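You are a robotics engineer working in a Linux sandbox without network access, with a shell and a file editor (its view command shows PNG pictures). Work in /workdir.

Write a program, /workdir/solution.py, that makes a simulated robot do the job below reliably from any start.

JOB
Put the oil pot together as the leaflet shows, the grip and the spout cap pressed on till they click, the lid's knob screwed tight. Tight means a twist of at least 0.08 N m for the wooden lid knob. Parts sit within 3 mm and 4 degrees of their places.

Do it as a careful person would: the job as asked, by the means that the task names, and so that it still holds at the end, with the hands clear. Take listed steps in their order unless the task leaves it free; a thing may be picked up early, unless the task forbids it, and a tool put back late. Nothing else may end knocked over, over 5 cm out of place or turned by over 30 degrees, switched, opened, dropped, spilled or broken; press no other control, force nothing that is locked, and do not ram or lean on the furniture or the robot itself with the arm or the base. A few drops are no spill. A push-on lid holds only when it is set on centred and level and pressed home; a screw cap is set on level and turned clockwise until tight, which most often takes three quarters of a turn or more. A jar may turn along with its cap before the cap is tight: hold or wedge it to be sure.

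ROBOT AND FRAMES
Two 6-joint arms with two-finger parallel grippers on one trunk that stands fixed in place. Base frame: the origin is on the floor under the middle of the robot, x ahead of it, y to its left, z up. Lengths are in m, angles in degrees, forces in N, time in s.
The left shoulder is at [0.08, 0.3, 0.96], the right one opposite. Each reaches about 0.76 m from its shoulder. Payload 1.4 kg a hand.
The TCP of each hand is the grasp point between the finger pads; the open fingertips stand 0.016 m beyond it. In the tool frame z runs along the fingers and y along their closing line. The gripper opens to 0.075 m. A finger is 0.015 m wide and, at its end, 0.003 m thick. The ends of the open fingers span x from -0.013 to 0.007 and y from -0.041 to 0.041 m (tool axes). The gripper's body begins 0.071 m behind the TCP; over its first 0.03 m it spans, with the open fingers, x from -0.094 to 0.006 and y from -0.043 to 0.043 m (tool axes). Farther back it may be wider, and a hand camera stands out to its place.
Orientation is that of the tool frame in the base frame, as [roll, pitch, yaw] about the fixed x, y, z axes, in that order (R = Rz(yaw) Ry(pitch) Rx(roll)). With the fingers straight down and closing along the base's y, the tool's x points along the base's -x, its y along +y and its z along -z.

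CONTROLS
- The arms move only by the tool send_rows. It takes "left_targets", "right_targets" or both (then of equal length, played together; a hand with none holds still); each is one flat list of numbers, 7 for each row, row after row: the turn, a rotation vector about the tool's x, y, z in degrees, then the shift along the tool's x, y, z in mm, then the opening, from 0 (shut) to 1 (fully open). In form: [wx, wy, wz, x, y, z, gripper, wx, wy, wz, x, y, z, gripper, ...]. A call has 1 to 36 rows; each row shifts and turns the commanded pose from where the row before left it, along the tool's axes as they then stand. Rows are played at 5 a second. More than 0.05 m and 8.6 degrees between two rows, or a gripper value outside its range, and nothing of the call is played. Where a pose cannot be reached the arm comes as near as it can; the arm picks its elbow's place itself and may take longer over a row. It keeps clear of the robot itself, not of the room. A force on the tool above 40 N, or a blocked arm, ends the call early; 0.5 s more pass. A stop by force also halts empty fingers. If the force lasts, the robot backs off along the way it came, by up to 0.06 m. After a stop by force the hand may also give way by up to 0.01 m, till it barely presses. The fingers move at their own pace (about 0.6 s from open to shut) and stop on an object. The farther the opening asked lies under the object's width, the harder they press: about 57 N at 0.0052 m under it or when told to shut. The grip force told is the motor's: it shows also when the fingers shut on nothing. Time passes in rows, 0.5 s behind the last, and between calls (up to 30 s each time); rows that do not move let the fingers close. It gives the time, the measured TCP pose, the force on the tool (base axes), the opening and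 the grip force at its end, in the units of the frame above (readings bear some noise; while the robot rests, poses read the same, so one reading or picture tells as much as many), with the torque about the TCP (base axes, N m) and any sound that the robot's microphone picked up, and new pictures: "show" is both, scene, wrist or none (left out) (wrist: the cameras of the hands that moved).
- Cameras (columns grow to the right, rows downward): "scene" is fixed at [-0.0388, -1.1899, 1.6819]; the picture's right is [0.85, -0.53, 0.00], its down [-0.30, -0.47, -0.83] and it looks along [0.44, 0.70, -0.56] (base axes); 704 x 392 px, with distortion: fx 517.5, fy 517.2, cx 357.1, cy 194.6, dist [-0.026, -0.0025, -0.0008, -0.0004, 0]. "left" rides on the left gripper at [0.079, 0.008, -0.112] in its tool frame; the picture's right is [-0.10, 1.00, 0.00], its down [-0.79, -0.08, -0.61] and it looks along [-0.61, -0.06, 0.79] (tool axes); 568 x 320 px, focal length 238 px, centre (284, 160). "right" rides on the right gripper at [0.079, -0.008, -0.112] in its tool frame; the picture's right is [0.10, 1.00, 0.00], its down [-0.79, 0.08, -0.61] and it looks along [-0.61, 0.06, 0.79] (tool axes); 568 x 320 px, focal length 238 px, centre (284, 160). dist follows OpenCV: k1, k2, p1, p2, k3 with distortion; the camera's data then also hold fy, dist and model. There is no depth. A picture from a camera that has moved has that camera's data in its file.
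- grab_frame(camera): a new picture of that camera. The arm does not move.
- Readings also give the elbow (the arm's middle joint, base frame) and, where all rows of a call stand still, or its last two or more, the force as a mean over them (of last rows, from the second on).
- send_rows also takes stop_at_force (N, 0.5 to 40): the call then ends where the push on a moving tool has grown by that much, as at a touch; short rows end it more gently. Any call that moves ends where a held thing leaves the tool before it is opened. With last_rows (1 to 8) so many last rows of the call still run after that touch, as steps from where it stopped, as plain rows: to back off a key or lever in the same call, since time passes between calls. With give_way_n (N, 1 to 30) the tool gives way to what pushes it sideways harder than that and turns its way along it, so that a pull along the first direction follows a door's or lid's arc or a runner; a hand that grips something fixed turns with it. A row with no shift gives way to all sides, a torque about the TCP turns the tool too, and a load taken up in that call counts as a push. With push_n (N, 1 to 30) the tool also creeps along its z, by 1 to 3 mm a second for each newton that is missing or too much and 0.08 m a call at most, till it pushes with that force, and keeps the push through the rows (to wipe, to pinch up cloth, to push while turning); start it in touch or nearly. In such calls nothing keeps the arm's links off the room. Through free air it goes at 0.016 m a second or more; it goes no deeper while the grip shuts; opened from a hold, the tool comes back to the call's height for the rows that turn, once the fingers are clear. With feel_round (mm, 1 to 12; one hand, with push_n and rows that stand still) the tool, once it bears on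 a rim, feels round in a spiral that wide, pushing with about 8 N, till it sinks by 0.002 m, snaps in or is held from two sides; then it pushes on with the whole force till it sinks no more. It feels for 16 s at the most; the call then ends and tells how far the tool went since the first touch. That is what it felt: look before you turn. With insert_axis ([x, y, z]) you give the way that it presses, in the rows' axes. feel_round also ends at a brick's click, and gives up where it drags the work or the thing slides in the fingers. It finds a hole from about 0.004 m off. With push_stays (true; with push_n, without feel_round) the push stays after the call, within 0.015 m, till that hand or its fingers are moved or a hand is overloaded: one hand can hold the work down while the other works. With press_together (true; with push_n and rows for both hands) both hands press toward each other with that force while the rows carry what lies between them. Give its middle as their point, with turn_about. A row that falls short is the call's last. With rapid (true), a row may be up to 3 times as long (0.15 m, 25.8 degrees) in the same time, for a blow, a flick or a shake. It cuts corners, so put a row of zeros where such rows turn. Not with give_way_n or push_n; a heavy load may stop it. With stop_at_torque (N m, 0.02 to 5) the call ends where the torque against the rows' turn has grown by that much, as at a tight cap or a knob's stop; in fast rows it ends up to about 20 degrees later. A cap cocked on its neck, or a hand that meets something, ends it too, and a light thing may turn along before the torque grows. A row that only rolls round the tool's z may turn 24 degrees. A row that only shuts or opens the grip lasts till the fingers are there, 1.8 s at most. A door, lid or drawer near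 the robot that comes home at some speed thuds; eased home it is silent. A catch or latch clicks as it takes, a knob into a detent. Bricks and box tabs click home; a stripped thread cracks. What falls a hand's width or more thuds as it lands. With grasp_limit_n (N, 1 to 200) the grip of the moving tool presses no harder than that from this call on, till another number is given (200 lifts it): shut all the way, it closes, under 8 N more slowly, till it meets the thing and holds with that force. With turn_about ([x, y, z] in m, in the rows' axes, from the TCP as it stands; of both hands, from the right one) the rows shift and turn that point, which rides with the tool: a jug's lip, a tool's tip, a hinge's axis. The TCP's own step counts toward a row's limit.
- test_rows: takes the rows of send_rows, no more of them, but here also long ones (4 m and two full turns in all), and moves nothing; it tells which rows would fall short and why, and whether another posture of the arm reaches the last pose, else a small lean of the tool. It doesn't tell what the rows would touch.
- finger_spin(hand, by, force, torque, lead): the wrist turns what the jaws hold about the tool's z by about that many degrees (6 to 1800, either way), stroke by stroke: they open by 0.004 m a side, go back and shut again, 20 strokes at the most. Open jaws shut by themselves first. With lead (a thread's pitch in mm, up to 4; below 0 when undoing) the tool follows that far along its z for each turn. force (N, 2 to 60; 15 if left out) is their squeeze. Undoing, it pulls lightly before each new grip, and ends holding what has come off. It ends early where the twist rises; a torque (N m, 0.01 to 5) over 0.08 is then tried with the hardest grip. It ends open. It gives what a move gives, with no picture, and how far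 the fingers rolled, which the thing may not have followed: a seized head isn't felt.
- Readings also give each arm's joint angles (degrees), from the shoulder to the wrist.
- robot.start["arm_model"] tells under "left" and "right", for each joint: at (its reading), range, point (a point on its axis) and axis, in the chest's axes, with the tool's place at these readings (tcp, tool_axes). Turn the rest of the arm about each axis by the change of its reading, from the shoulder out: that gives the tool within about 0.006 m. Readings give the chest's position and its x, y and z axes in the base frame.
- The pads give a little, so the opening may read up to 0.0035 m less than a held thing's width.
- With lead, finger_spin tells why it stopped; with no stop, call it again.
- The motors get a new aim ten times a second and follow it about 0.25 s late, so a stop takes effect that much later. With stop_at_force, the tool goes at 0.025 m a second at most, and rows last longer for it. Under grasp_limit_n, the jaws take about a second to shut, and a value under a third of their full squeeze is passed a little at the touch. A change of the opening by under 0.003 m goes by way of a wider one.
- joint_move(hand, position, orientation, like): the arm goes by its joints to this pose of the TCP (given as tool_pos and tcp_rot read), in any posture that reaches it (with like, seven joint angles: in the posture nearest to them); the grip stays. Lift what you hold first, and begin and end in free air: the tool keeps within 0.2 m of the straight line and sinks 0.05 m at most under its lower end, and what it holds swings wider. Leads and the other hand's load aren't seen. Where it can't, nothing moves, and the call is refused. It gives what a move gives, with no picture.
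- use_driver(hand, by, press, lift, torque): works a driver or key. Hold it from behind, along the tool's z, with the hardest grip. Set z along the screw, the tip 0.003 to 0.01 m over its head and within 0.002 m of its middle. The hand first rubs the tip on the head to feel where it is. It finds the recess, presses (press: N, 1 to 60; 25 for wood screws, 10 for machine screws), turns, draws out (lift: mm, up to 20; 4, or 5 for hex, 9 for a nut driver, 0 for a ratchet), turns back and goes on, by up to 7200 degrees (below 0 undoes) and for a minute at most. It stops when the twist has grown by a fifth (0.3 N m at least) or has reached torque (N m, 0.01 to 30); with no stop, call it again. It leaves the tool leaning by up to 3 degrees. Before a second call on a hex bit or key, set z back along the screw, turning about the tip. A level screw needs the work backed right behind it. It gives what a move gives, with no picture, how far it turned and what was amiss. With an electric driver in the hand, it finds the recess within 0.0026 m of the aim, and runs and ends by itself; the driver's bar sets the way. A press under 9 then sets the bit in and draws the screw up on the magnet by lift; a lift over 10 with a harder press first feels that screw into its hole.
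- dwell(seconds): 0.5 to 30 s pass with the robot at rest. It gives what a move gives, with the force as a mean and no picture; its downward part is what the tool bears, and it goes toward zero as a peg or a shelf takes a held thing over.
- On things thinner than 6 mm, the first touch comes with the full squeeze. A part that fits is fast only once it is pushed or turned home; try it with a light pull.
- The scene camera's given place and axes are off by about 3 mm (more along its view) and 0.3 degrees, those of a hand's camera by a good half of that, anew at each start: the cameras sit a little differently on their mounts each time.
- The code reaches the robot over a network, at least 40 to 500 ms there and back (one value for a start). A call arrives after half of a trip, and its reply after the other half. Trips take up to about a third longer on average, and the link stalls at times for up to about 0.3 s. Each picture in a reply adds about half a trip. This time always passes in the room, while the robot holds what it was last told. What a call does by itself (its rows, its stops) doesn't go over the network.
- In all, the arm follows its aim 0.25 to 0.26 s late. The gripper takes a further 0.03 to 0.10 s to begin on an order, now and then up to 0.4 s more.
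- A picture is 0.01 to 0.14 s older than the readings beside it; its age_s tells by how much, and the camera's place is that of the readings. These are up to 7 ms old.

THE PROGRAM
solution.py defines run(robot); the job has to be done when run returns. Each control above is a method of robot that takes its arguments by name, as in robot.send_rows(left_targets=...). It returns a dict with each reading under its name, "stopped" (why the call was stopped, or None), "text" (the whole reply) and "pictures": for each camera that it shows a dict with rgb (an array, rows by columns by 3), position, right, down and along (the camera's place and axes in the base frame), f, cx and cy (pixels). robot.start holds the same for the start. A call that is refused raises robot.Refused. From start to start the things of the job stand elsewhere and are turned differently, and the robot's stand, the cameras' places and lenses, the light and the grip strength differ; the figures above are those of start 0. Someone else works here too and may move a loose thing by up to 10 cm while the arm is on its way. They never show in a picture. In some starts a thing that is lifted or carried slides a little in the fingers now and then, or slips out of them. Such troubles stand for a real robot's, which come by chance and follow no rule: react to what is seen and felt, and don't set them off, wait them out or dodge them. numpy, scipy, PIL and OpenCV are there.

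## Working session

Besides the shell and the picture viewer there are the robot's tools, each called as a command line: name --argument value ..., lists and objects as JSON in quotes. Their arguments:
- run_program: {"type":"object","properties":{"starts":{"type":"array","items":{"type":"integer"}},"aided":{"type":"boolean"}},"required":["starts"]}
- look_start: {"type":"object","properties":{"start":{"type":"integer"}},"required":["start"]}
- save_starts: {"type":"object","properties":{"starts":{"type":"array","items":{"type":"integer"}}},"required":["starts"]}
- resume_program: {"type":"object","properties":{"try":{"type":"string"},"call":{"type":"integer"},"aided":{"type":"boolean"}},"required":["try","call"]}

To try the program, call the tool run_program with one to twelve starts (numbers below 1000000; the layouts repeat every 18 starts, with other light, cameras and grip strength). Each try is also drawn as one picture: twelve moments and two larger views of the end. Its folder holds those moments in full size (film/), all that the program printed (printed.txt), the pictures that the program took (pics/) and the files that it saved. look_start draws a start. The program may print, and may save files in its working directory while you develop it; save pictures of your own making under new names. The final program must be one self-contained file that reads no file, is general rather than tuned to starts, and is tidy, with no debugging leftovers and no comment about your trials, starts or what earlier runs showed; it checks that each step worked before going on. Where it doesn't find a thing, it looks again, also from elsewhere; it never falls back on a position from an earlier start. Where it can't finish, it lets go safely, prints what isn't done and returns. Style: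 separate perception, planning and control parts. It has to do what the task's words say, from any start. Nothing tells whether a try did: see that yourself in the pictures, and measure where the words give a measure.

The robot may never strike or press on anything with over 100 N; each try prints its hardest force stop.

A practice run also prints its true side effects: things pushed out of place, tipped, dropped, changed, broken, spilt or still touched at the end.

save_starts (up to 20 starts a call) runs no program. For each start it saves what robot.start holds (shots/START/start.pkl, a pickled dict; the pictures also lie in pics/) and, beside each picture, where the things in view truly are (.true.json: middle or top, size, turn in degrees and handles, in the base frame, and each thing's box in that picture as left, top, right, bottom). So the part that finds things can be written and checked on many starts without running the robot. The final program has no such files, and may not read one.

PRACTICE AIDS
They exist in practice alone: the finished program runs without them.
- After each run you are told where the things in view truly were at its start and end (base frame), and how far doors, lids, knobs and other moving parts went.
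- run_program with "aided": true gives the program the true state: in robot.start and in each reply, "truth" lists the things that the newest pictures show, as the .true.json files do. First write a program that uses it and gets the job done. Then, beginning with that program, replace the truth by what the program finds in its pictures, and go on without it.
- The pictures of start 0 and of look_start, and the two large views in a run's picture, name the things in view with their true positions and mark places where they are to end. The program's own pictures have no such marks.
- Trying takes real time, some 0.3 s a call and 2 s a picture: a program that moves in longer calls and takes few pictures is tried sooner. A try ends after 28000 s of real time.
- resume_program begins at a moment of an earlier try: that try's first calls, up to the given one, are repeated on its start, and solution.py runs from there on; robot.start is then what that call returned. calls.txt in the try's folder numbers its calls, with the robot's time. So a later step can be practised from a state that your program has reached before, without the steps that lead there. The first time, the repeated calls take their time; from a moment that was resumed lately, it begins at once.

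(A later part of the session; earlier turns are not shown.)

run_program --starts '[250,251,252,253,254,255,256,257,258,259,260,261]'

```text
start 250: the program ran to its end; ended at 2329 s after 506 calls; force stops 0; side effects: op cartridge on the floor; picture: runs/039_start250/film.png
truly, at the start (base frame, m): oil pot middle [0.541, 0.034, 0.838], turned -85.0 degrees; filter cup middle [0.397, 0.166, 0.827], turned -4.0 degrees; charcoal cartridge middle [0.368, -0.319, 0.809], turned 173.0 degrees; mesh strainer middle [0.498, -0.217, 0.8], turned -90.0 degrees; oil pot lid middle [0.427, 0.322, 0.805], turned -90.0 degrees; wooden lid knob middle [0.374, -0.24, 0.801], turned 79.0 degrees; wooden grip middle [0.522, 0.326, 0.821], turned 48.0 degrees; spout cap middle [0.374, -0.031, 0.797], turned 176.0 degrees; chilli middle [0.645, -0.3, 0.813], turned -96.0 degrees; chilli middle [0.685, -0.3, 0.812], turned -82.0 degrees; green prep board middle [0.47, -0.013, 0.784], turned -90.0 degrees; garlic bulb middle [0.75, -0.25, 0.828], turned -90.0 degrees; wooden board middle [0.75, -0.295, 0.791], turned 0.0 degrees; oil pot leaflet middle [0.715, -0.005, 0.9], turned -90.0 degrees; dry goods cupboard door middle [0.369, -0.246, 0.448], turned to 0.0 degrees (shut 0.0, open 108.0); ginger root middle [0.84, -0.295, 0.816], turned -70.0 degrees
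truly, at the end (base frame, m): oil pot middle [0.541, 0.034, 0.838], turned -85.0 degrees; filter cup middle [0.538, 0.041, 0.871], turned 3.0 degrees; mesh strainer middle [0.498, -0.217, 0.8], turned -90.0 degrees; oil pot lid middle [0.427, 0.322, 0.805], turned -90.0 degrees; wooden lid knob middle [0.374, -0.24, 0.801], turned 79.0 degrees; wooden grip middle [0.549, -0.056, 0.843], turned 47.0 degrees; spout cap middle [0.533, 0.124, 0.879], turned -155.0 degrees; chilli middle [0.645, -0.3, 0.813], turned -96.0 degrees; right knob of the stove middle [0.625, 0.6, 0.832], turned to 0.0 degrees (shut 0.0, open 160.0); chilli middle [0.685, -0.3, 0.812], turned -82.0 degrees
truly, parts that move: dry goods cupboard door turns from 0 (shut) to 108 (open) degrees: 0 at the start, 0 to 0 on the way, 0 at the end; right knob of the stove turns from 0 (shut) to 160 (open) degrees: 0 at the start, 0 to 0 on the way, 0 at the end; top drawer slides from 0 (shut) to 475 (open) mm: 0 at the start, 0 to 0 on the way, 0 at the end; second drawer slides from 0 (shut) to 475 (open) mm: 0 at the start, 0 to 0 on the way, 0 at the end
Done: find the parts.
Done: put the grip on.
Done: put the cap on.
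Done: put the cup on.
Setback: stopped in row 11 (right hand): the held thing left the tool; the commanded pose is now the measured one.
Setback: the cartridge is not in sight.
Setback: the cartridge is not in sight.
Setback: the cartridge is not in sight.
Setback: the cartridge is not in sight.
Setback: the cartridge is not in sight.
Setback: the cartridge is not in sight.
Setback: the cartridge is not in sight.
Setback: the cartridge is not in sight.
Setback: the cartridge is not in sight.
Setback: the cartridge is not in sight.
Setback: the cartridge is not in sight.
Setback: the cartridge cannot be made out.
Setback: the cartridge is not in sight.
Setback: the cartridge is not in sight.
Setback: the cartridge is not in sight.
Not done: put the cartridge on; put the strainer on; put the lid on; put the knob on; screw the knob tight; set the strainer and the lid straight.

start 251: the program ran to its end; ended at 903 s after 472 calls; force stops 0; side effects: none; picture: runs/039_start251/film.png
truly, at the start (base frame, m): oil pot middle [0.432, -0.102, 0.838], turned -3.0 degrees; filter cup middle [0.51, 0.095, 0.827], turned -90.0 degrees; charcoal cartridge middle [0.545, -0.515, 0.806], turned 34.0 degrees; mesh strainer middle [0.516, -0.276, 0.8], turned 16.0 degrees; oil pot lid middle [0.538, 0.252, 0.805], turned 173.0 degrees; wooden lid knob middle [0.395, -0.478, 0.801], turned 8.0 degrees; wooden grip middle [0.365, -0.255, 0.821], turned 113.0 degrees; spout cap middle [0.406, 0.085, 0.797], turned 121.0 degrees; green prep board middle [0.47, -0.1, 0.784], turned -90.0 degrees; right knob of the stove middle [0.625, 0.5, 0.832], turned to 0.0 degrees (shut 0.0, open 160.0)
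truly, at the end (base frame, m): oil pot middle [0.432, -0.102, 0.838], turned -3.0 degrees; filter cup middle [0.424, -0.102, 0.871], turned -126.0 degrees; mesh strainer middle [0.424, -0.114, 0.9], turned -5.0 degrees; oil pot lid middle [0.426, -0.101, 0.924], turned 114.0 degrees; wooden lid knob middle [0.426, -0.101, 0.945], turned 40.0 degrees; wooden grip middle [0.522, -0.106, 0.843], turned 100.0 degrees; spout cap middle [0.342, -0.098, 0.879], turned 63.0 degrees; right knob of the stove middle [0.625, 0.5, 0.832], turned to 0.0 degrees (shut 0.0, open 160.0); green prep board middle [0.47, -0.1, 0.784], turned -90.0 degrees; chilli middle [0.645, -0.4, 0.813], turned -96.0 degrees; chilli middle [0.685, -0.4, 0.812], turned -82.0 degrees
truly, parts that move: right knob of the stove turns from 0 (shut) to 160 (open) degrees: 0 at the start, 0 to 0 on the way, 0 at the end; top drawer slides from 0 (shut) to 475 (open) mm: 0 at the start, 0 to 0 on the way, 0 at the end; dry goods cupboard door turns from 0 (shut) to 108 (open) degrees: 0 at the start, 0 to 0 on the way, 0 at the end; second drawer slides from 0 (shut) to 475 (open) mm: 0 at the start, 0 to 0 on the way, 0 at the end; third drawer slides from 0 (shut) to 475 (open) mm: 0 at the start, 0 to 0 on the way, 0 at the end
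Done: find the parts.
Done: put the grip on.
Done: put the cap on.
Done: put the cup on.
Done: put the cartridge on.
Done: put the strainer on.
Done: put the lid on.
Done: put the knob on.
Done: screw the knob tight.
Done: set the strainer and the lid straight.
The oil pot is put together.

start 252: the program ran to its end; ended at 1114 s after 485 calls; force stops 0; side effects: none; picture: runs/039_start252/film.png
truly, at the start (base frame, m): oil pot middle [0.517, -0.17, 0.838], turned 104.0 degrees; filter cup middle [0.51, 0.045, 0.827], turned -90.0 degrees; charcoal cartridge middle [0.54, -0.544, 0.809], turned 61.0 degrees; mesh strainer middle [0.497, -0.355, 0.8], turned -90.0 degrees; oil pot lid middle [0.407, 0.222, 0.805], turned -147.0 degrees; wooden lid knob middle [0.444, -0.521, 0.801], turned 87.0 degrees; wooden grip middle [0.391, -0.14, 0.821], turned 32.0 degrees; spout cap middle [0.375, -0.345, 0.797], turned -115.0 degrees; green prep board middle [0.47, -0.15, 0.784], turned -90.0 degrees; right knob of the stove middle [0.625, 0.45, 0.832], turned to 0.0 degrees (shut 0.0, open 160.0)
truly, at the end (base frame, m): oil pot middle [0.518, -0.172, 0.838], turned 104.0 degrees; filter cup middle [0.519, -0.18, 0.871], turned -92.0 degrees; mesh strainer middle [0.533, -0.175, 0.9], turned 105.0 degrees; oil pot lid middle [0.519, -0.179, 0.924], turned 157.0 degrees; wooden lid knob middle [0.519, -0.179, 0.945], turned 91.0 degrees; wooden grip middle [0.496, -0.085, 0.843], turned 9.0 degrees; spout cap middle [0.54, -0.26, 0.879], turned -101.0 degrees; green prep board middle [0.47, -0.15, 0.784], turned -90.0 degrees; right knob of the stove middle [0.625, 0.45, 0.832], turned to 0.0 degrees (shut 0.0, open 160.0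); chilli middle [0.645, -0.45, 0.813], turned -96.0 degrees; chilli middle [0.685, -0.45, 0.812], turned -82.0 degrees
truly, parts that move: right knob of the stove turns from 0 (shut) to 160 (open) degrees: 0 at the start, 0 to 0 on the way, 0 at the end; top drawer slides from 0 (shut) to 475 (open) mm: 0 at the start, 0 to 0 on the way, 0 at the end; second drawer slides from 0 (shut) to 475 (open) mm: 0 at the start, 0 to 0 on the way, 0 at the end; dry goods cupboard door turns from 0 (shut) to 108 (open) degrees: 0 at the start, 0 to 0 on the way, 0 at the end; third drawer slides from 0 (shut) to 475 (open) mm: 0 at the start, 0 to 0 on the way, 0 at the end; right pan cupboard door turns from 0 (shut) to 108 (open) degrees: 0 at the start, 0 to 0 on the way, 0 at the end
Done: find the parts.
Done: put the grip on.
Done: put the cap on.
Done: put the cup on.
Done: put the cartridge on.
Done: put the strainer on.
Done: put the lid on.
Setback: the knob is not where it was.
Done: put the knob on.
Done: screw the knob tight.
Done: set the strainer and the lid straight.
The oil pot is put together.

start 253: the program ran to its end; ended at 897 s after 474 calls; force stops 0; side effects: none; picture: runs/039_start253/film.png
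truly, at the start (base frame, m): oil pot middle [0.496, 0.007, 0.838], turned -91.0 degrees; filter cup middle [0.508, 0.208, 0.827], turned -91.0 degrees; charcoal cartridge middle [0.411, -0.347, 0.809], turned -106.0 degrees; mesh strainer middle [0.49, -0.191, 0.8], turned -91.0 degrees; oil pot lid middle [0.408, 0.4, 0.805], turned -101.0 degrees; wooden lid knob middle [0.378, -0.249, 0.801], turned 36.0 degrees; wooden grip middle [0.362, 0.077, 0.821], turned 93.0 degrees; spout cap middle [0.393, 0.019, 0.797], turned -51.0 degrees; chilli middle [0.645, -0.3, 0.813], turned -96.0 degrees; chilli middle [0.685, -0.3, 0.812], turned -82.0 degrees; green prep board middle [0.466, 0.014, 0.784], turned -91.0 degrees; garlic bulb middle [0.75, -0.25, 0.828], turned -90.0 degrees; wooden board middle [0.75, -0.295, 0.791], turned 0.0 degrees; oil pot leaflet middle [0.715, -0.005, 0.9], turned -90.0 degrees; dry goods cupboard door middle [0.369, -0.246, 0.448], turned to 0.0 degrees (shut 0.0, open 108.0); ginger root middle [0.84, -0.295, 0.816], turned -70.0 degrees
truly, at the end (base frame, m): oil pot middle [0.496, 0.006, 0.838], turned -91.0 degrees; filter cup middle [0.497, 0.013, 0.871], turned -123.0 degrees; mesh strainer middle [0.483, 0.014, 0.9], turned -91.0 degrees; oil pot lid middle [0.495, 0.014, 0.924], turned 169.0 degrees; wooden lid knob middle [0.495, 0.014, 0.945], turned 42.0 degrees; wooden grip middle [0.494, -0.084, 0.843], turned 61.0 degrees; spout cap middle [0.498, 0.097, 0.879], turned -75.0 degrees; chilli middle [0.645, -0.3, 0.813], turned -96.0 degrees; right knob of the stove middle [0.625, 0.6, 0.832], turned to 0.0 degrees (shut 0.0, open 160.0); chilli middle [0.685, -0.3, 0.812], turned -82.0 degrees
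truly, parts that move: dry goods cupboard door turns from 0 (shut) to 108 (open) degrees: 0 at the start, 0 to 0 on the way, 0 at the end; right knob of the stove turns from 0 (shut) to 160 (open) degrees: 0 at the start, 0 to 0 on the way, 0 at the end; top drawer slides from 0 (shut) to 475 (open) mm: 0 at the start, 0 to 0 on the way, 0 at the end; second drawer slides from 0 (shut) to 475 (open) mm: 0 at the start, 0 to 0 on the way, 0 at the end; third drawer slides from 0 (shut) to 475 (open) mm: 0 at the start, 0 to 0 on the way, 0 at the end; right pan cupboard door turns from 0 (shut) to 108 (open) degrees: 0 at the start, 0 to 0 on the way, 0 at the end
Done: find the parts.
Done: put the grip on.
Done: put the cap on.
Done: put the cup on.
Done: put the cartridge on.
Done: put the strainer on.
Setback: stopped in row 9 (left hand): the held thing left the tool; the commanded pose is now the measured one.
Done: put the lid on.
Done: put the knob on.
Done: screw the knob tight.
Done: set the strainer and the lid straight.
The oil pot is put together.

start 254: the program ran to its end; ended at 1015 s after 457 calls; force stops 0; side effects: none; picture: runs/039_start254/film.png
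truly, at the start (base frame, m): oil pot middle [0.434, -0.001, 0.838], turned -19.0 degrees; filter cup middle [0.46, 0.195, 0.827], turned -90.0 degrees; charcoal cartridge middle [0.447, -0.331, 0.809], turned -90.0 degrees; mesh strainer middle [0.447, -0.205, 0.8], turned -90.0 degrees; oil pot lid middle [0.367, 0.41, 0.804], turned 23.0 degrees; wooden lid knob middle [0.33, -0.391, 0.801], turned 49.0 degrees; spout cap middle [0.322, 0.182, 0.797], turned -132.0 degrees; chilli middle [0.595, -0.3, 0.813], turned -96.0 degrees; chilli middle [0.635, -0.3, 0.812], turned -82.0 degrees; garlic bulb middle [0.7, -0.25, 0.828], turned -90.0 degrees; wooden board middle [0.7, -0.295, 0.791], turned 0.0 degrees; green prep board middle [0.42, 0.0, 0.784], turned -90.0 degrees; oil pot leaflet middle [0.665, -0.005, 0.9], turned -90.0 degrees; ginger root middle [0.79, -0.295, 0.816], turned -70.0 degrees; white bowl with a dark rim middle [0.63, 0.25, 0.81], turned -90.0 degrees; top drawer middle [0.521, 0.182, 0.672], slid to 0.0 (shut 0.0, open 0.475)
truly, at the end (base frame, m): oil pot middle [0.434, -0.001, 0.838], turned -20.0 degrees; filter cup middle [0.428, 0.002, 0.871], turned -113.0 degrees; mesh strainer middle [0.423, -0.011, 0.9], turned -20.0 degrees; oil pot lid middle [0.426, 0.001, 0.924], turned -88.0 degrees; wooden lid knob middle [0.426, 0.001, 0.945], turned 101.0 degrees; wooden grip middle [0.519, -0.032, 0.843], turned -135.0 degrees; spout cap middle [0.349, 0.03, 0.879], turned -145.0 degrees; chilli middle [0.595, -0.3, 0.813], turned -96.0 degrees; right knob of the stove middle [0.575, 0.6, 0.832], turned to 0.0 degrees (shut 0.0, open 160.0); chilli middle [0.635, -0.3, 0.812], turned -82.0 degrees; white bowl with a dark rim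 middle [0.63, 0.25, 0.81], turned -90.0 degrees; top drawer middle [0.521, 0.182, 0.672], slid to 0.0 (shut 0.0, open 0.475)
truly, parts that move: top drawer slides from 0 (shut) to 475 (open) mm: 0 at the start, 0 to 0 on the way, 0 at the end; right knob of the stove turns from 0 (shut) to 160 (open) degrees: 0 at the start, 0 to 0 on the way, 0 at the end; second drawer slides from 0 (shut) to 475 (open) mm: 0 at the start, 0 to 0 on the way, 0 at the end; third drawer slides from 0 (shut) to 475 (open) mm: 0 at the start, 0 to 0 on the way, 0 at the end; dry goods cupboard door turns from 0 (shut) to 108 (open) degrees: 0 at the start, 0 to 0 on the way, 0 at the end
Done: find the parts.
Done: put the grip on.
Done: put the cap on.
Done: put the cup on.
Done: put the cartridge on.
Done: put the strainer on.
Done: put the lid on.
Done: put the knob on.
Done: screw the knob tight.
Done: set the strainer and the lid straight.
The oil pot is put together.

start 255: the program ran to its end; ended at 943 s after 529 calls; force stops 0; side effects: none; picture: runs/039_start255/film.png
truly, at the start (base frame, m): oil pot middle [0.516, 0.001, 0.838], turned 71.0 degrees; filter cup middle [0.539, 0.194, 0.827], turned 89.0 degrees; charcoal cartridge middle [0.373, -0.244, 0.809], turned -168.0 degrees; mesh strainer middle [0.498, -0.33, 0.8], turned 78.0 degrees; oil pot lid middle [0.409, 0.35, 0.805], turned -73.0 degrees; wooden lid knob middle [0.371, -0.17, 0.801], turned 95.0 degrees; wooden grip middle [0.367, -0.032, 0.821], turned 52.0 degrees; spout cap middle [0.399, 0.017, 0.797], turned 111.0 degrees; chilli middle [0.645, -0.3, 0.813], turned -96.0 degrees; white bowl with a dark rim middle [0.68, 0.25, 0.81], turned -90.0 degrees;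 chilli middle [0.685, -0.3, 0.812], turned -82.0 degrees; top drawer middle [0.571, 0.182, 0.672], slid to 0.0 (shut 0.0, open 0.475); green prep board middle [0.47, 0.0, 0.784], turned -90.0 degrees; garlic bulb middle [0.75, -0.25, 0.828], turned -90.0 degrees; wooden board middle [0.75, -0.295, 0.791], turned 0.0 degrees; right knob of the stove middle [0.625, 0.6, 0.832], turned to 0.0 degrees (shut 0.0, open 160.0)
truly, at the end (base frame, m): oil pot middle [0.517, 0.001, 0.838], turned 71.0 degrees; filter cup middle [0.516, -0.004, 0.871], turned 66.0 degrees; mesh strainer middle [0.528, -0.009, 0.9], turned 70.0 degrees; oil pot lid middle [0.516, -0.006, 0.924], turned -138.0 degrees; wooden lid knob middle [0.516, -0.006, 0.945], turned 95.0 degrees; wooden grip middle [0.546, 0.086, 0.843], turned 70.0 degrees; spout cap middle [0.487, -0.085, 0.879], turned 68.0 degrees; chilli middle [0.645, -0.3, 0.813], turned -96.0 degrees; right knob of the stove middle [0.625, 0.6, 0.832], turned to 0.0 degrees (shut 0.0, open 160.0)
truly, parts that move: top drawer slides from 0 (shut) to 475 (open) mm: 0 at the start, 0 to 0 on the way, 0 at the end; right knob of the stove turns from 0 (shut) to 160 (open) degrees: 0 at the start, 0 to 0 on the way, 0 at the end; second drawer slides from 0 (shut) to 475 (open) mm: 0 at the start, 0 to 0 on the way, 0 at the end; dry goods cupboard door turns from 0 (shut) to 108 (open) degrees: 0 at the start, 0 to 0 on the way, 0 at the end
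Done: find the parts.
Done: put the grip on.
Done: put the cap on.
Done: put the cup on.
Done: put the cartridge on.
Done: put the strainer on.
Done: put the lid on.
Done: put the knob on.
Done: screw the knob tight.
Done: set the strainer and the lid straight.
The oil pot is put together.

start 256: the program ran to its end; ended at 1045 s after 536 calls; force stops 0; side effects: none; picture: runs/039_start256/film.png
truly, at the start (base frame, m): oil pot middle [0.462, -0.133, 0.838], turned 178.0 degrees; filter cup middle [0.504, 0.034, 0.827], turned -70.0 degrees; charcoal cartridge middle [0.505, -0.393, 0.809], turned -114.0 degrees; mesh strainer middle [0.497, -0.269, 0.8], turned -90.0 degrees; oil pot lid middle [0.453, 0.342, 0.805], turned -108.0 degrees; wooden lid knob middle [0.47, -0.458, 0.801], turned 145.0 degrees; wooden grip middle [0.368, 0.081, 0.821], turned 137.0 degrees; spout cap middle [0.396, 0.009, 0.797], turned -163.0 degrees; green prep board middle [0.47, -0.064, 0.784], turned -90.0 degrees; white bowl with a dark rim middle [0.68, 0.2, 0.81], turned -90.0 degrees
truly, at the end (base frame, m): oil pot middle [0.464, -0.133, 0.838], turned 178.0 degrees; filter cup middle [0.472, -0.134, 0.871], turned -75.0 degrees; mesh strainer middle [0.471, -0.12, 0.9], turned 180.0 degrees; oil pot lid middle [0.471, -0.134, 0.924], turned 135.0 degrees; wooden lid knob middle [0.471, -0.134, 0.945], turned 171.0 degrees; wooden grip middle [0.375, -0.129, 0.843], turned 99.0 degrees; spout cap middle [0.555, -0.137, 0.879], turned 177.0 degrees; chilli middle [0.645, -0.35, 0.813], turned -96.0 degrees; right knob of the stove middle [0.625, 0.55, 0.832], turned to 0.0 degrees (shut 0.0, open 160.0); green prep board middle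 [0.471, -0.064, 0.784], turned -90.0 degrees; chilli middle [0.685, -0.35, 0.812], turned -82.0 degrees
truly, parts that move: right knob of the stove turns from 0 (shut) to 160 (open) degrees: 0 at the start, 0 to 0 on the way, 0 at the end; top drawer slides from 0 (shut) to 475 (open) mm: 0 at the start, 0 to 0 on the way, 0 at the end; second drawer slides from 0 (shut) to 475 (open) mm: 0 at the start, 0 to 0 on the way, 0 at the end; dry goods cupboard door turns from 0 (shut) to 108 (open) degrees: 0 at the start, 0 to 0 on the way, 0 at the end; third drawer slides from 0 (shut) to 475 (open) mm: 0 at the start, 0 to 0 on the way, 0 at the end
Done: find the parts.
Done: put the grip on.
Done: put the cap on.
Done: put the cup on.
Done: put the cartridge on.
Setback: the strainer is not where it was.
Done: put the strainer on.
Done: put the lid on.
Done: put the knob on.
Done: screw the knob tight.
Done: set the strainer and the lid straight.
The oil pot is put together.

start 257: the program ran to its end; ended at 931 s after 486 calls; force stops 0; side effects: none; picture: runs/039_start257/film.png
truly, at the start (base frame, m): oil pot middle [0.446, -0.057, 0.838], turned -89.0 degrees; filter cup middle [0.453, 0.145, 0.827], turned -89.0 degrees; charcoal cartridge middle [0.322, -0.242, 0.809], turned 46.0 degrees; mesh strainer middle [0.445, -0.254, 0.8], turned -178.0 degrees; oil pot lid middle [0.36, 0.309, 0.805], turned 26.0 degrees; wooden lid knob middle [0.429, -0.385, 0.801], turned 19.0 degrees; wooden grip middle [0.312, -0.11, 0.821], turned -82.0 degrees; spout cap middle [0.344, 0.133, 0.797], turned -113.0 degrees; green prep board middle [0.416, -0.051, 0.784], turned -89.0 degrees
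truly, at the end (base frame, m): oil pot middle [0.447, -0.057, 0.838], turned -90.0 degrees; filter cup middle [0.446, -0.05, 0.871], turned -96.0 degrees; mesh strainer middle [0.433, -0.05, 0.9], turned -89.0 degrees; oil pot lid middle [0.447, -0.051, 0.924], turned -18.0 degrees; wooden lid knob middle [0.447, -0.051, 0.945], turned 64.0 degrees; wooden grip middle [0.447, -0.147, 0.843], turned -100.0 degrees; spout cap middle [0.447, 0.034, 0.879], turned -77.0 degrees; chilli middle [0.595, -0.35, 0.813], turned -96.0 degrees; right knob of the stove middle [0.575, 0.55, 0.832], turned to 0.0 degrees (shut 0.0, open 160.0); chilli middle [0.635, -0.35, 0.812], turned -82.0 degrees; green prep board middle [0.416, -0.051, 0.784], turned -89.0 degrees; white bowl with a dark rim middle [0.63, 0.2, 0.81], turned -90.0 degrees
truly, parts that move: right knob of the stove turns from 0 (shut) to 160 (open) degrees: 0 at the start, 0 to 0 on the way, 0 at the end; top drawer slides from 0 (shut) to 475 (open) mm: 0 at the start, 0 to 0 on the way, 0 at the end; second drawer slides from 0 (shut) to 475 (open) mm: 0 at the start, 0 to 0 on the way, 0 at the end; third drawer slides from 0 (shut) to 475 (open) mm: 0 at the start, 0 to 0 on the way, 0 at the end; dry goods cupboard door turns from 0 (shut) to 108 (open) degrees: 0 at the start, 0 to 0 on the way, 0 at the end
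Done: find the parts.
Done: put the grip on.
Done: put the cap on.
Done: put the cup on.
Done: put the cartridge on.
Done: put the strainer on.
Done: put the lid on.
Done: put the knob on.
Done: screw the knob tight.
Done: set the strainer and the lid straight.
The oil pot is put together.

start 258: the program ran to its end; ended at 1118 s after 520 calls; force stops 0; side effects: none; picture: runs/039_start258/film.png
truly, at the start (base frame, m): oil pot middle [0.531, -0.035, 0.838], turned 178.0 degrees; filter cup middle [0.56, 0.145, 0.827], turned -90.0 degrees; charcoal cartridge middle [0.427, -0.312, 0.809], turned -96.0 degrees; mesh strainer middle [0.552, -0.383, 0.8], turned -92.0 degrees; oil pot lid middle [0.508, 0.314, 0.805], turned -122.0 degrees; wooden lid knob middle [0.43, -0.409, 0.801], turned 34.0 degrees; wooden grip middle [0.451, 0.177, 0.821], turned -3.0 degrees; spout cap middle [0.428, -0.222, 0.797], turned 26.0 degrees; green prep board middle [0.52, -0.05, 0.784], turned -90.0 degrees; chilli middle [0.695, -0.35, 0.813], turned -96.0 degrees; chilli middle [0.735, -0.35, 0.812], turned -82.0 degrees; top drawer middle [0.621, 0.132, 0.672], slid to 0.0 (shut 0.0, open 0.475); white bowl with a dark rim middle [0.73, 0.2, 0.81], turned -90.0 degrees; right knob of the stove middle [0.675, 0.55, 0.832], turned to 0.0 degrees (shut 0.0, open 160.0); garlic bulb middle [0.8, -0.3, 0.828], turned -90.0 degrees; wooden board middle [0.8, -0.345, 0.791], turned 0.0 degrees
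truly, at the end (base frame, m): oil pot middle [0.532, -0.036, 0.838], turned 179.0 degrees; filter cup middle [0.54, -0.035, 0.871], turned -96.0 degrees; mesh strainer middle [0.539, -0.023, 0.9], turned 178.0 degrees; oil pot lid middle [0.538, -0.037, 0.924], turned -169.0 degrees; wooden lid knob middle [0.538, -0.037, 0.945], turned 66.0 degrees; wooden grip middle [0.442, -0.034, 0.843], turned -22.0 degrees; spout cap middle [0.623, -0.038, 0.879], turned 28.0 degrees
truly, parts that move: top drawer slides from 0 (shut) to 475 (open) mm: 0 at the start, 0 to 0 on the way, 0 at the end; right knob of the stove turns from 0 (shut) to 160 (open) degrees: 0 at the start, 0 to 0 on the way, 0 at the end; second drawer slides from 0 (shut) to 475 (open) mm: 0 at the start, 0 to 0 on the way, 0 at the end; third drawer slides from 0 (shut) to 475 (open) mm: 0 at the start, 0 to 0 on the way, 0 at the end; dry goods cupboard door turns from 0 (shut) to 108 (open) degrees: 0 at the start, 0 to 0 on the way, 0 at the end
Done: find the parts.
Done: put the grip on.
Done: put the cap on.
Done: put the cup on.
Done: put the cartridge on.
Done: put the strainer on.
Done: put the lid on.
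Done: put the knob on.
Done: screw the knob tight.
Done: set the strainer and the lid straight.
The oil pot is put together.

start 259: the program ran to its end; ended at 1221 s after 559 calls; force stops 0; side effects: none; picture: runs/039_start259/film.png
truly, at the start (base frame, m): oil pot middle [0.5, 0.043, 0.838], turned -90.0 degrees; filter cup middle [0.53, 0.228, 0.827], turned 173.0 degrees; charcoal cartridge middle [0.501, -0.259, 0.809], turned 77.0 degrees; mesh strainer middle [0.497, -0.155, 0.8], turned -90.0 degrees; oil pot lid middle [0.42, 0.457, 0.805], turned 26.0 degrees; wooden lid knob middle [0.423, -0.316, 0.801], turned 170.0 degrees; wooden grip middle [0.396, -0.119, 0.821], turned -178.0 degrees; spout cap middle [0.384, -0.215, 0.797], turned 43.0 degrees; green prep board middle [0.47, 0.05, 0.784], turned -90.0 degrees
truly, at the end (base frame, m): oil pot middle [0.5, 0.043, 0.838], turned -90.0 degrees; filter cup middle [0.502, 0.049, 0.871], turned 143.0 degrees; mesh strainer middle [0.487, 0.05, 0.9], turned -90.0 degrees; oil pot lid middle [0.5, 0.05, 0.924], turned -78.0 degrees; wooden lid knob middle [0.5, 0.05, 0.945], turned -169.0 degrees; wooden grip middle [0.5, -0.047, 0.843], turned 175.0 degrees; chilli middle [0.645, -0.25, 0.813], turned -96.0 degrees; green prep board middle [0.47, 0.05, 0.784], turned -90.0 degrees; white bowl with a dark rim middle [0.68, 0.3, 0.81], turned -90.0 degrees
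truly, parts that move: right knob of the stove turns from 0 (shut) to 160 (open) degrees: 0 at the start, 0 to 0 on the way, 0 at the end; top drawer slides from 0 (shut) to 475 (open) mm: 0 at the start, 0 to 0 on the way, 0 at the end; dry goods cupboard door turns from 0 (shut) to 108 (open) degrees: 0 at the start, 0 to 0 on the way, 0 at the end; second drawer slides from 0 (shut) to 475 (open) mm: 0 at the start, 0 to 0 on the way, 0 at the end; third drawer slides from 0 (shut) to 475 (open) mm: 0 at the start, 0 to 0 on the way, 0 at the end
Done: find the parts.
Done: put the grip on.
Done: put the cap on.
Done: put the cup on.
Setback: the cartridge cannot be made out.
Setback: the cartridge cannot be made out.
Setback: the cartridge cannot be made out.
Setback: the cartridge cannot be made out.
Setback: the cartridge cannot be made out.
Setback: the cartridge cannot be made out.
Done: put the cartridge on.
Done: put the strainer on.
Done: put the lid on.
Done: put the knob on.
Done: screw the knob tight.
Done: set the strainer and the lid straight.
The oil pot is put together.

start 260: the program ran to its end; ended at 919 s after 471 calls; force stops 0; side effects: none; picture: runs/039_start260/film.png
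truly, at the start (base frame, m): oil pot middle [0.502, -0.143, 0.838], turned -90.0 degrees; filter cup middle [0.511, 0.059, 0.827], turned -90.0 degrees; charcoal cartridge middle [0.384, -0.343, 0.809], turned -79.0 degrees; mesh strainer middle [0.499, -0.341, 0.8], turned -90.0 degrees; oil pot lid middle [0.415, 0.258, 0.805], turned -108.0 degrees; wooden lid knob middle [0.53, -0.446, 0.801], turned 42.0 degrees; wooden grip middle [0.376, -0.084, 0.821], turned 169.0 degrees; spout cap middle [0.423, -0.424, 0.797], turned 98.0 degrees; green prep board middle [0.472, -0.136, 0.784], turned -90.0 degrees; right knob of the stove middle [0.625, 0.45, 0.832], turned to 0.0 degrees (shut 0.0, open 160.0)
truly, at the end (base frame, m): oil pot middle [0.503, -0.144, 0.838], turned -90.0 degrees; filter cup middle [0.504, -0.137, 0.871], turned -111.0 degrees; mesh strainer middle [0.489, -0.136, 0.9], turned -93.0 degrees; oil pot lid middle [0.502, -0.137, 0.924], turned -177.0 degrees; wooden lid knob middle [0.502, -0.137, 0.945], turned 51.0 degrees; wooden grip middle [0.503, -0.234, 0.843], turned 151.0 degrees; spout cap middle [0.503, -0.053, 0.879], turned 139.0 degrees; green prep board middle [0.472, -0.136, 0.784], turned -90.0 degrees; right knob of the stove middle [0.625, 0.45, 0.832], turned to 0.0 degrees (shut 0.0, open 160.0); chilli middle [0.645, -0.45, 0.813], turned -96.0 degrees; chilli middle [0.685, -0.45, 0.812], turned -82.0 degrees
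truly, parts that move: right knob of the stove turns from 0 (shut) to 160 (open) degrees: 0 at the start, 0 to 0 on the way, 0 at the end; top drawer slides from 0 (shut) to 475 (open) mm: 0 at the start, 0 to 0 on the way, 0 at the end; second drawer slides from 0 (shut) to 475 (open) mm: 0 at the start, 0 to 0 on the way, 0 at the end; dry goods cupboard door turns from 0 (shut) to 108 (open) degrees: 0 at the start, 0 to 0 on the way, 0 at the end; third drawer slides from 0 (shut) to 475 (open) mm: 0 at the start, 0 to 0 on the way, 0 at the end
Done: find the parts.
Done: put the grip on.
Done: put the cap on.
Done: put the cup on.
Done: put the cartridge on.
Done: put the strainer on.
Done: put the lid on.
Done: put the knob on.
Done: screw the knob tight.
Done: set the strainer and the lid straight.
The oil pot is put together.

start 261: the program ran to its end; ended at 993 s after 471 calls; force stops 0; side effects: none; picture: runs/039_start261/film.png
truly, at the start (base frame, m): oil pot middle [0.401, 0.04, 0.838], turned -90.0 degrees; filter cup middle [0.418, 0.23, 0.827], turned 76.0 degrees; charcoal cartridge middle [0.442, -0.234, 0.809], turned 150.0 degrees; mesh strainer middle [0.283, -0.193, 0.8], turned -27.0 degrees; oil pot lid middle [0.317, 0.431, 0.805], turned -144.0 degrees; wooden lid knob middle [0.289, -0.342, 0.801], turned -149.0 degrees; wooden grip middle [0.464, -0.104, 0.821], turned -151.0 degrees; spout cap middle [0.285, 0.031, 0.797], turned 129.0 degrees; chilli middle [0.545, -0.25, 0.813], turned -96.0 degrees; chilli middle [0.585, -0.25, 0.812], turned -82.0 degrees; wooden board middle [0.65, -0.245, 0.791], turned 0.0 degrees; garlic bulb middle [0.65, -0.2, 0.828], turned -90.0 degrees; green prep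 board middle [0.371, 0.048, 0.784], turned -90.0 degrees; ginger root middle [0.74, -0.245, 0.816], turned -70.0 degrees; oil pot leaflet middle [0.615, 0.045, 0.9], turned -90.0 degrees; top drawer middle [0.471, 0.232, 0.672], slid to 0.0 (shut 0.0, open 0.475)
truly, at the end (base frame, m): oil pot middle [0.401, 0.04, 0.838], turned -91.0 degrees; filter cup middle [0.401, 0.049, 0.871], turned 43.0 degrees; mesh strainer middle [0.388, 0.048, 0.9], turned -91.0 degrees; oil pot lid middle [0.402, 0.046, 0.924], turned 136.0 degrees; wooden lid knob middle [0.402, 0.046, 0.945], turned -71.0 degrees; wooden grip middle [0.4, -0.049, 0.843], turned -105.0 degrees; spout cap middle [0.403, 0.131, 0.879], turned -172.0 degrees; chilli middle [0.545, -0.25, 0.813], turned -96.0 degrees; white bowl with a dark rim middle [0.58, 0.3, 0.81], turned -90.0 degrees; chilli middle [0.585, -0.25, 0.812], turned -82.0 degrees; top drawer middle [0.471, 0.232, 0.672], slid to 0.0 (shut 0.0, open 0.475); green prep board middle [0.371, 0.048, 0.784], turned -90.0 degrees; wooden board middle [0.65, -0.245, 0.791], turned 0.0 degrees; saucepan middle [0.652, 0.526, 0.967], turned -125.0 degrees; garlic bulb middle [0.65, -0.2, 0.828], turned -90.0 degrees
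truly, parts that move: top drawer slides from 0 (shut) to 475 (open) mm: 0 at the start, 0 to 0 on the way, 0 at the end; right knob of the stove turns from 0 (shut) to 160 (open) degrees: 0 at the start, 0 to 0 on the way, 0 at the end; second drawer slides from 0 (shut) to 475 (open) mm: 0 at the start, 0 to 0 on the way, 0 at the end; dry goods cupboard door turns from 0 (shut) to 108 (open) degrees: 0 at the start, 0 to 0 on the way, 0 at the end
Done: find the parts.
Done: put the grip on.
Done: put the cap on.
Done: put the cup on.
Done: put the cartridge on.
Done: put the strainer on.
Done: put the lid on.
Done: put the knob on.
Done: screw the knob tight.
Done: set the strainer and the lid straight.
The oil pot is put together.
```

```bash
cd /workdir && cat dev/meas.py && python dev/meas.py <<EOF
251 432 -102 -3 424 -102 424 -114 -5 426 -101
252 518 -172 104 519 -180 533 -175 105 519 -179
253 496 6 -91 497 13 483 14 -91 495 14
254 434 -1 -20 428 2 423 -11 -20 426 1
255 517 1 71 516 -4 528 -9 70 516 -6
256 464 -133 178 472 -134 471 -120 180 471 -134
257 447 -57 -90 446 -50 433 -50 -89 447 -51
258 532 -36 179 540 -35 539 -23 178 538 -37
259 500 43 -90 502 49 487 50 -90 500 50
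260 503 -144 -90 504 -137 489 -136 -93 502 -137
261 401 40 -91 401 49 388 48 -91 402 46
EOF
ls runs/039_start250 runs/039_start250/film; grep -n "left the tool" runs/039_start250/calls.txt
```

```text
import numpy as np,sys
# start pot(x y yaw) cup(x y) strainer(x y yaw) lid(x y), mm
for l in sys.stdin:
    s,px,py,pw,cx,cy,sx,sy,sw,lx,ly=map(float,l.split()); a,b=np.radians([pw,sw])
    ax=np.array([px,py])-7*np.array([np.cos(a),np.sin(a)]); st=np.array([sx,sy])+13.5*np.array([-np.sin(b),np.cos(b)])
    print(int(s),'cup %.1f strainer %.1f lid %.1f mm; strainer turn %d'%(*[np.linalg.norm(p-ax) for p in ([cx,cy],st,[lx,ly])],sw-pw))
251 cup 1.1 strainer 1.1 lid 1.2 mm; strainer turn -2
252 cup 1.4 strainer 0.4 lid 0.7 mm; strainer turn 1
253 cup 0.9 strainer 0.9 lid 1.5 mm; strainer turn 0
254 cup 0.8 strainer 0.4 lid 1.5 mm; strainer turn 0
255 cup 2.1 strainer 1.4 lid 1.3 mm; strainer turn -1
256 cup 1.3 strainer 0.3 lid 0.8 mm; strainer turn 2
257 cup 1.0 strainer 0.6 lid 1.0 mm; strainer turn 1
258 cup 1.5 strainer 0.6 lid 1.3 mm; strainer turn -1
259 cup 2.2 strainer 0.5 lid 0.0 mm; strainer turn 0
260 cup 1.0 strainer 0.6 lid 1.0 mm; strainer turn -3
261 cup 2.0 strainer 0.9 lid 1.3 mm; strainer turn 0
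runs/039_start250:
calls.txt
film
film.png
pics
printed.txt
solution.py

runs/039_start250/film:
00_0s.png
01_51s.png
02_158s.png
03_251s.png
04_391s.png
05_621s.png
06_987s.png
07_1149s.png
08_1410s.png
09_1673s.png
10_2114s.png
11_2329s.png
```

View /workdir/runs/039_start250/film.png

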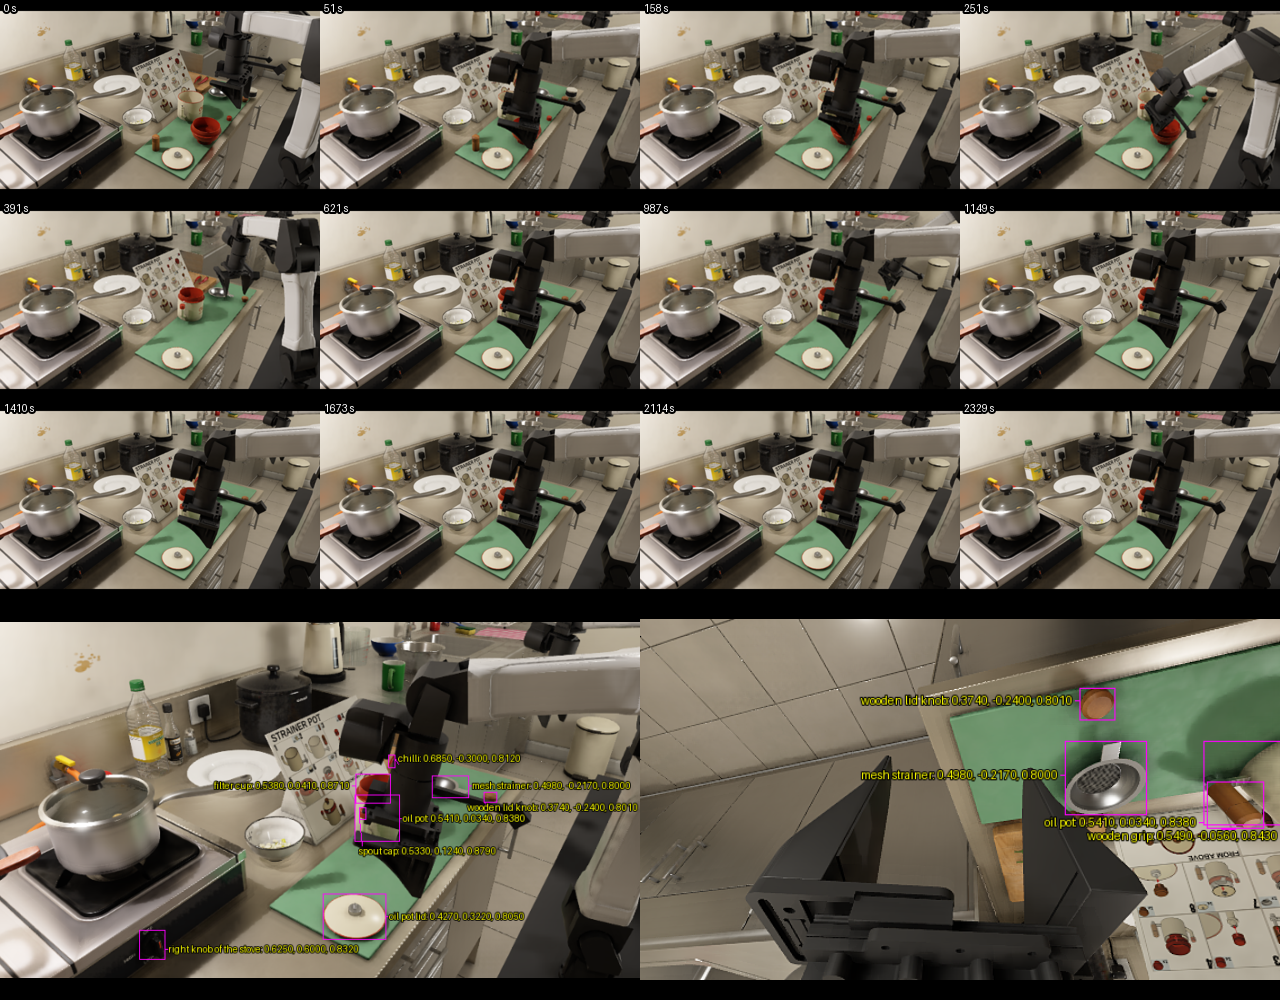

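```bash
cd /workdir && head -c 1500 runs/039_start250/calls.txt; echo; grep -n "stop" runs/039_start250/calls.txt | head; cat dev/sb.sh; ls runs/039_start250/pics | head -100 | tr '\n' ' '
```

```text
1 1.3 s send_rows
2 6.3 s send_rows
3 9.7 s send_rows
4 9.9 s grab_frame
5 12.9 s send_rows
6 13.9 s send_rows
7 17.8 s send_rows
8 18.8 s send_rows
9 23.0 s send_rows
10 23.9 s send_rows
11 30.3 s send_rows
12 33.5 s send_rows
13 34.5 s send_rows
14 38.5 s send_rows
15 39.4 s send_rows
16 43.6 s send_rows
17 44.6 s send_rows
18 51.0 s send_rows
19 79.1 s send_rows
20 80.0 s send_rows
21 82.3 s send_rows
22 83.2 s send_rows
23 85.5 s send_rows
24 86.5 s send_rows
25 87.4 s send_rows
26 88.4 s send_rows
27 89.4 s send_rows
28 91.2 s send_rows
29 94.1 s send_rows
30 95.5 s send_rows
31 96.5 s send_rows
32 102.6 s send_rows
33 103.6 s send_rows
34 108.3 s send_rows
35 109.3 s send_rows
36 111.6 s send_rows
37 112.6 s send_rows
38 113.6 s send_rows
39 114.5 s send_rows
40 115.8 s send_rows
41 117.1 s send_rows
42 118.1 s send_rows
43 119.1 s send_rows
44 120.0 s send_rows
45 121.0 s send_rows
46 122.0 s send_rows
47 123.0 s send_rows
48 124.0 s send_rows
49 124.9 s send_rows
50 125.9 s send_rows
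51 126.9 s send_rows
52 128.3 s send_rows
53 129.7 s send_rows
54 131.1 s send_rows
55 133.1 s send_rows
56 134.4 s send_rows
57 135.4 s send_rows
58 136.7 s send_rows
59 144.2 s send_rows
60 149.3 s send_rows
61 150.3 s send_rows
62 158.4 s send_rows
63 165.3 s send_rows
64 166.2 s send_rows
65 169.3 s send_rows
66 170.3 s send_rows
67 172.6 s send_rows
68 173.5 s send_rows
69 174.5 s send_rows
70 175.6 s send_rows
71 176.6 s send_rows
72 177.5 s send_rows
73 179.3 s send_rows
74 183.1 s
#!/bin/sh
# sb.sh RUN PATTERN [before] [after]
grep -v -E "fingers|backoff|CHECKP" /workdir/runs/$1/trace.txt | sed -E 's/ [0-9]+s [0-9]+r//; s/<run_path>.Setback: //; s/  +/ /g' | grep -B${3:-6} -A${4:-0} -E "SETBACK.*$2" | cut -c1-${W:-260}
000_left.json 000_left.png 000_right.json 000_right.png 000_scene.json 000_scene.png 005_scene.json 005_scene.png 007_left.json 007_left.png 010_left.json 010_left.png 013_left.json 013_left.png 017_right.json 017_right.png 020_right.json 020_right.png 023_right.json 023_right.png 028_left.json 028_left.png 030_left.json 030_left.png 041_left.json 041_left.png 045_left.json 045_left.png 048_right.json 048_right.png 052_left.json 052_left.png 054_right.json 054_right.png 073_left.json 073_left.png 075_right.json 075_right.png 079_right.json 079_right.png 083_left.json 083_left.png 086_left.json 086_left.png 096_left.json 096_left.png 098_left.json 098_left.png 101_right.json 101_right.png 106_left.json 106_left.png 107_right.json 107_right.png 127_left.json 127_left.png 128_right.json 128_right.png 132_left.json 132_left.png 134_left.json 134_left.png 147_left.json 147_left.png 150_left.json 150_left.png 152_right.json 152_right.png 156_left.json 156_left.png 157_right.json 157_right.png 175_left.json 175_left.png 176_left.json 176_left.png 177_right.json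 177_right.png 180_right.json 180_right.png 183_right.json 183_right.png 185_right.json 185_right.png 195_right.json 195_right.png 197_right.json 197_right.png 200_right.json 200_right.png 202_scene.json 202_scene.png 204_left.json 204_left.png 206_left.json 206_left.png 209_left.json 209_left.png 212_right.json 212_right.png 
```

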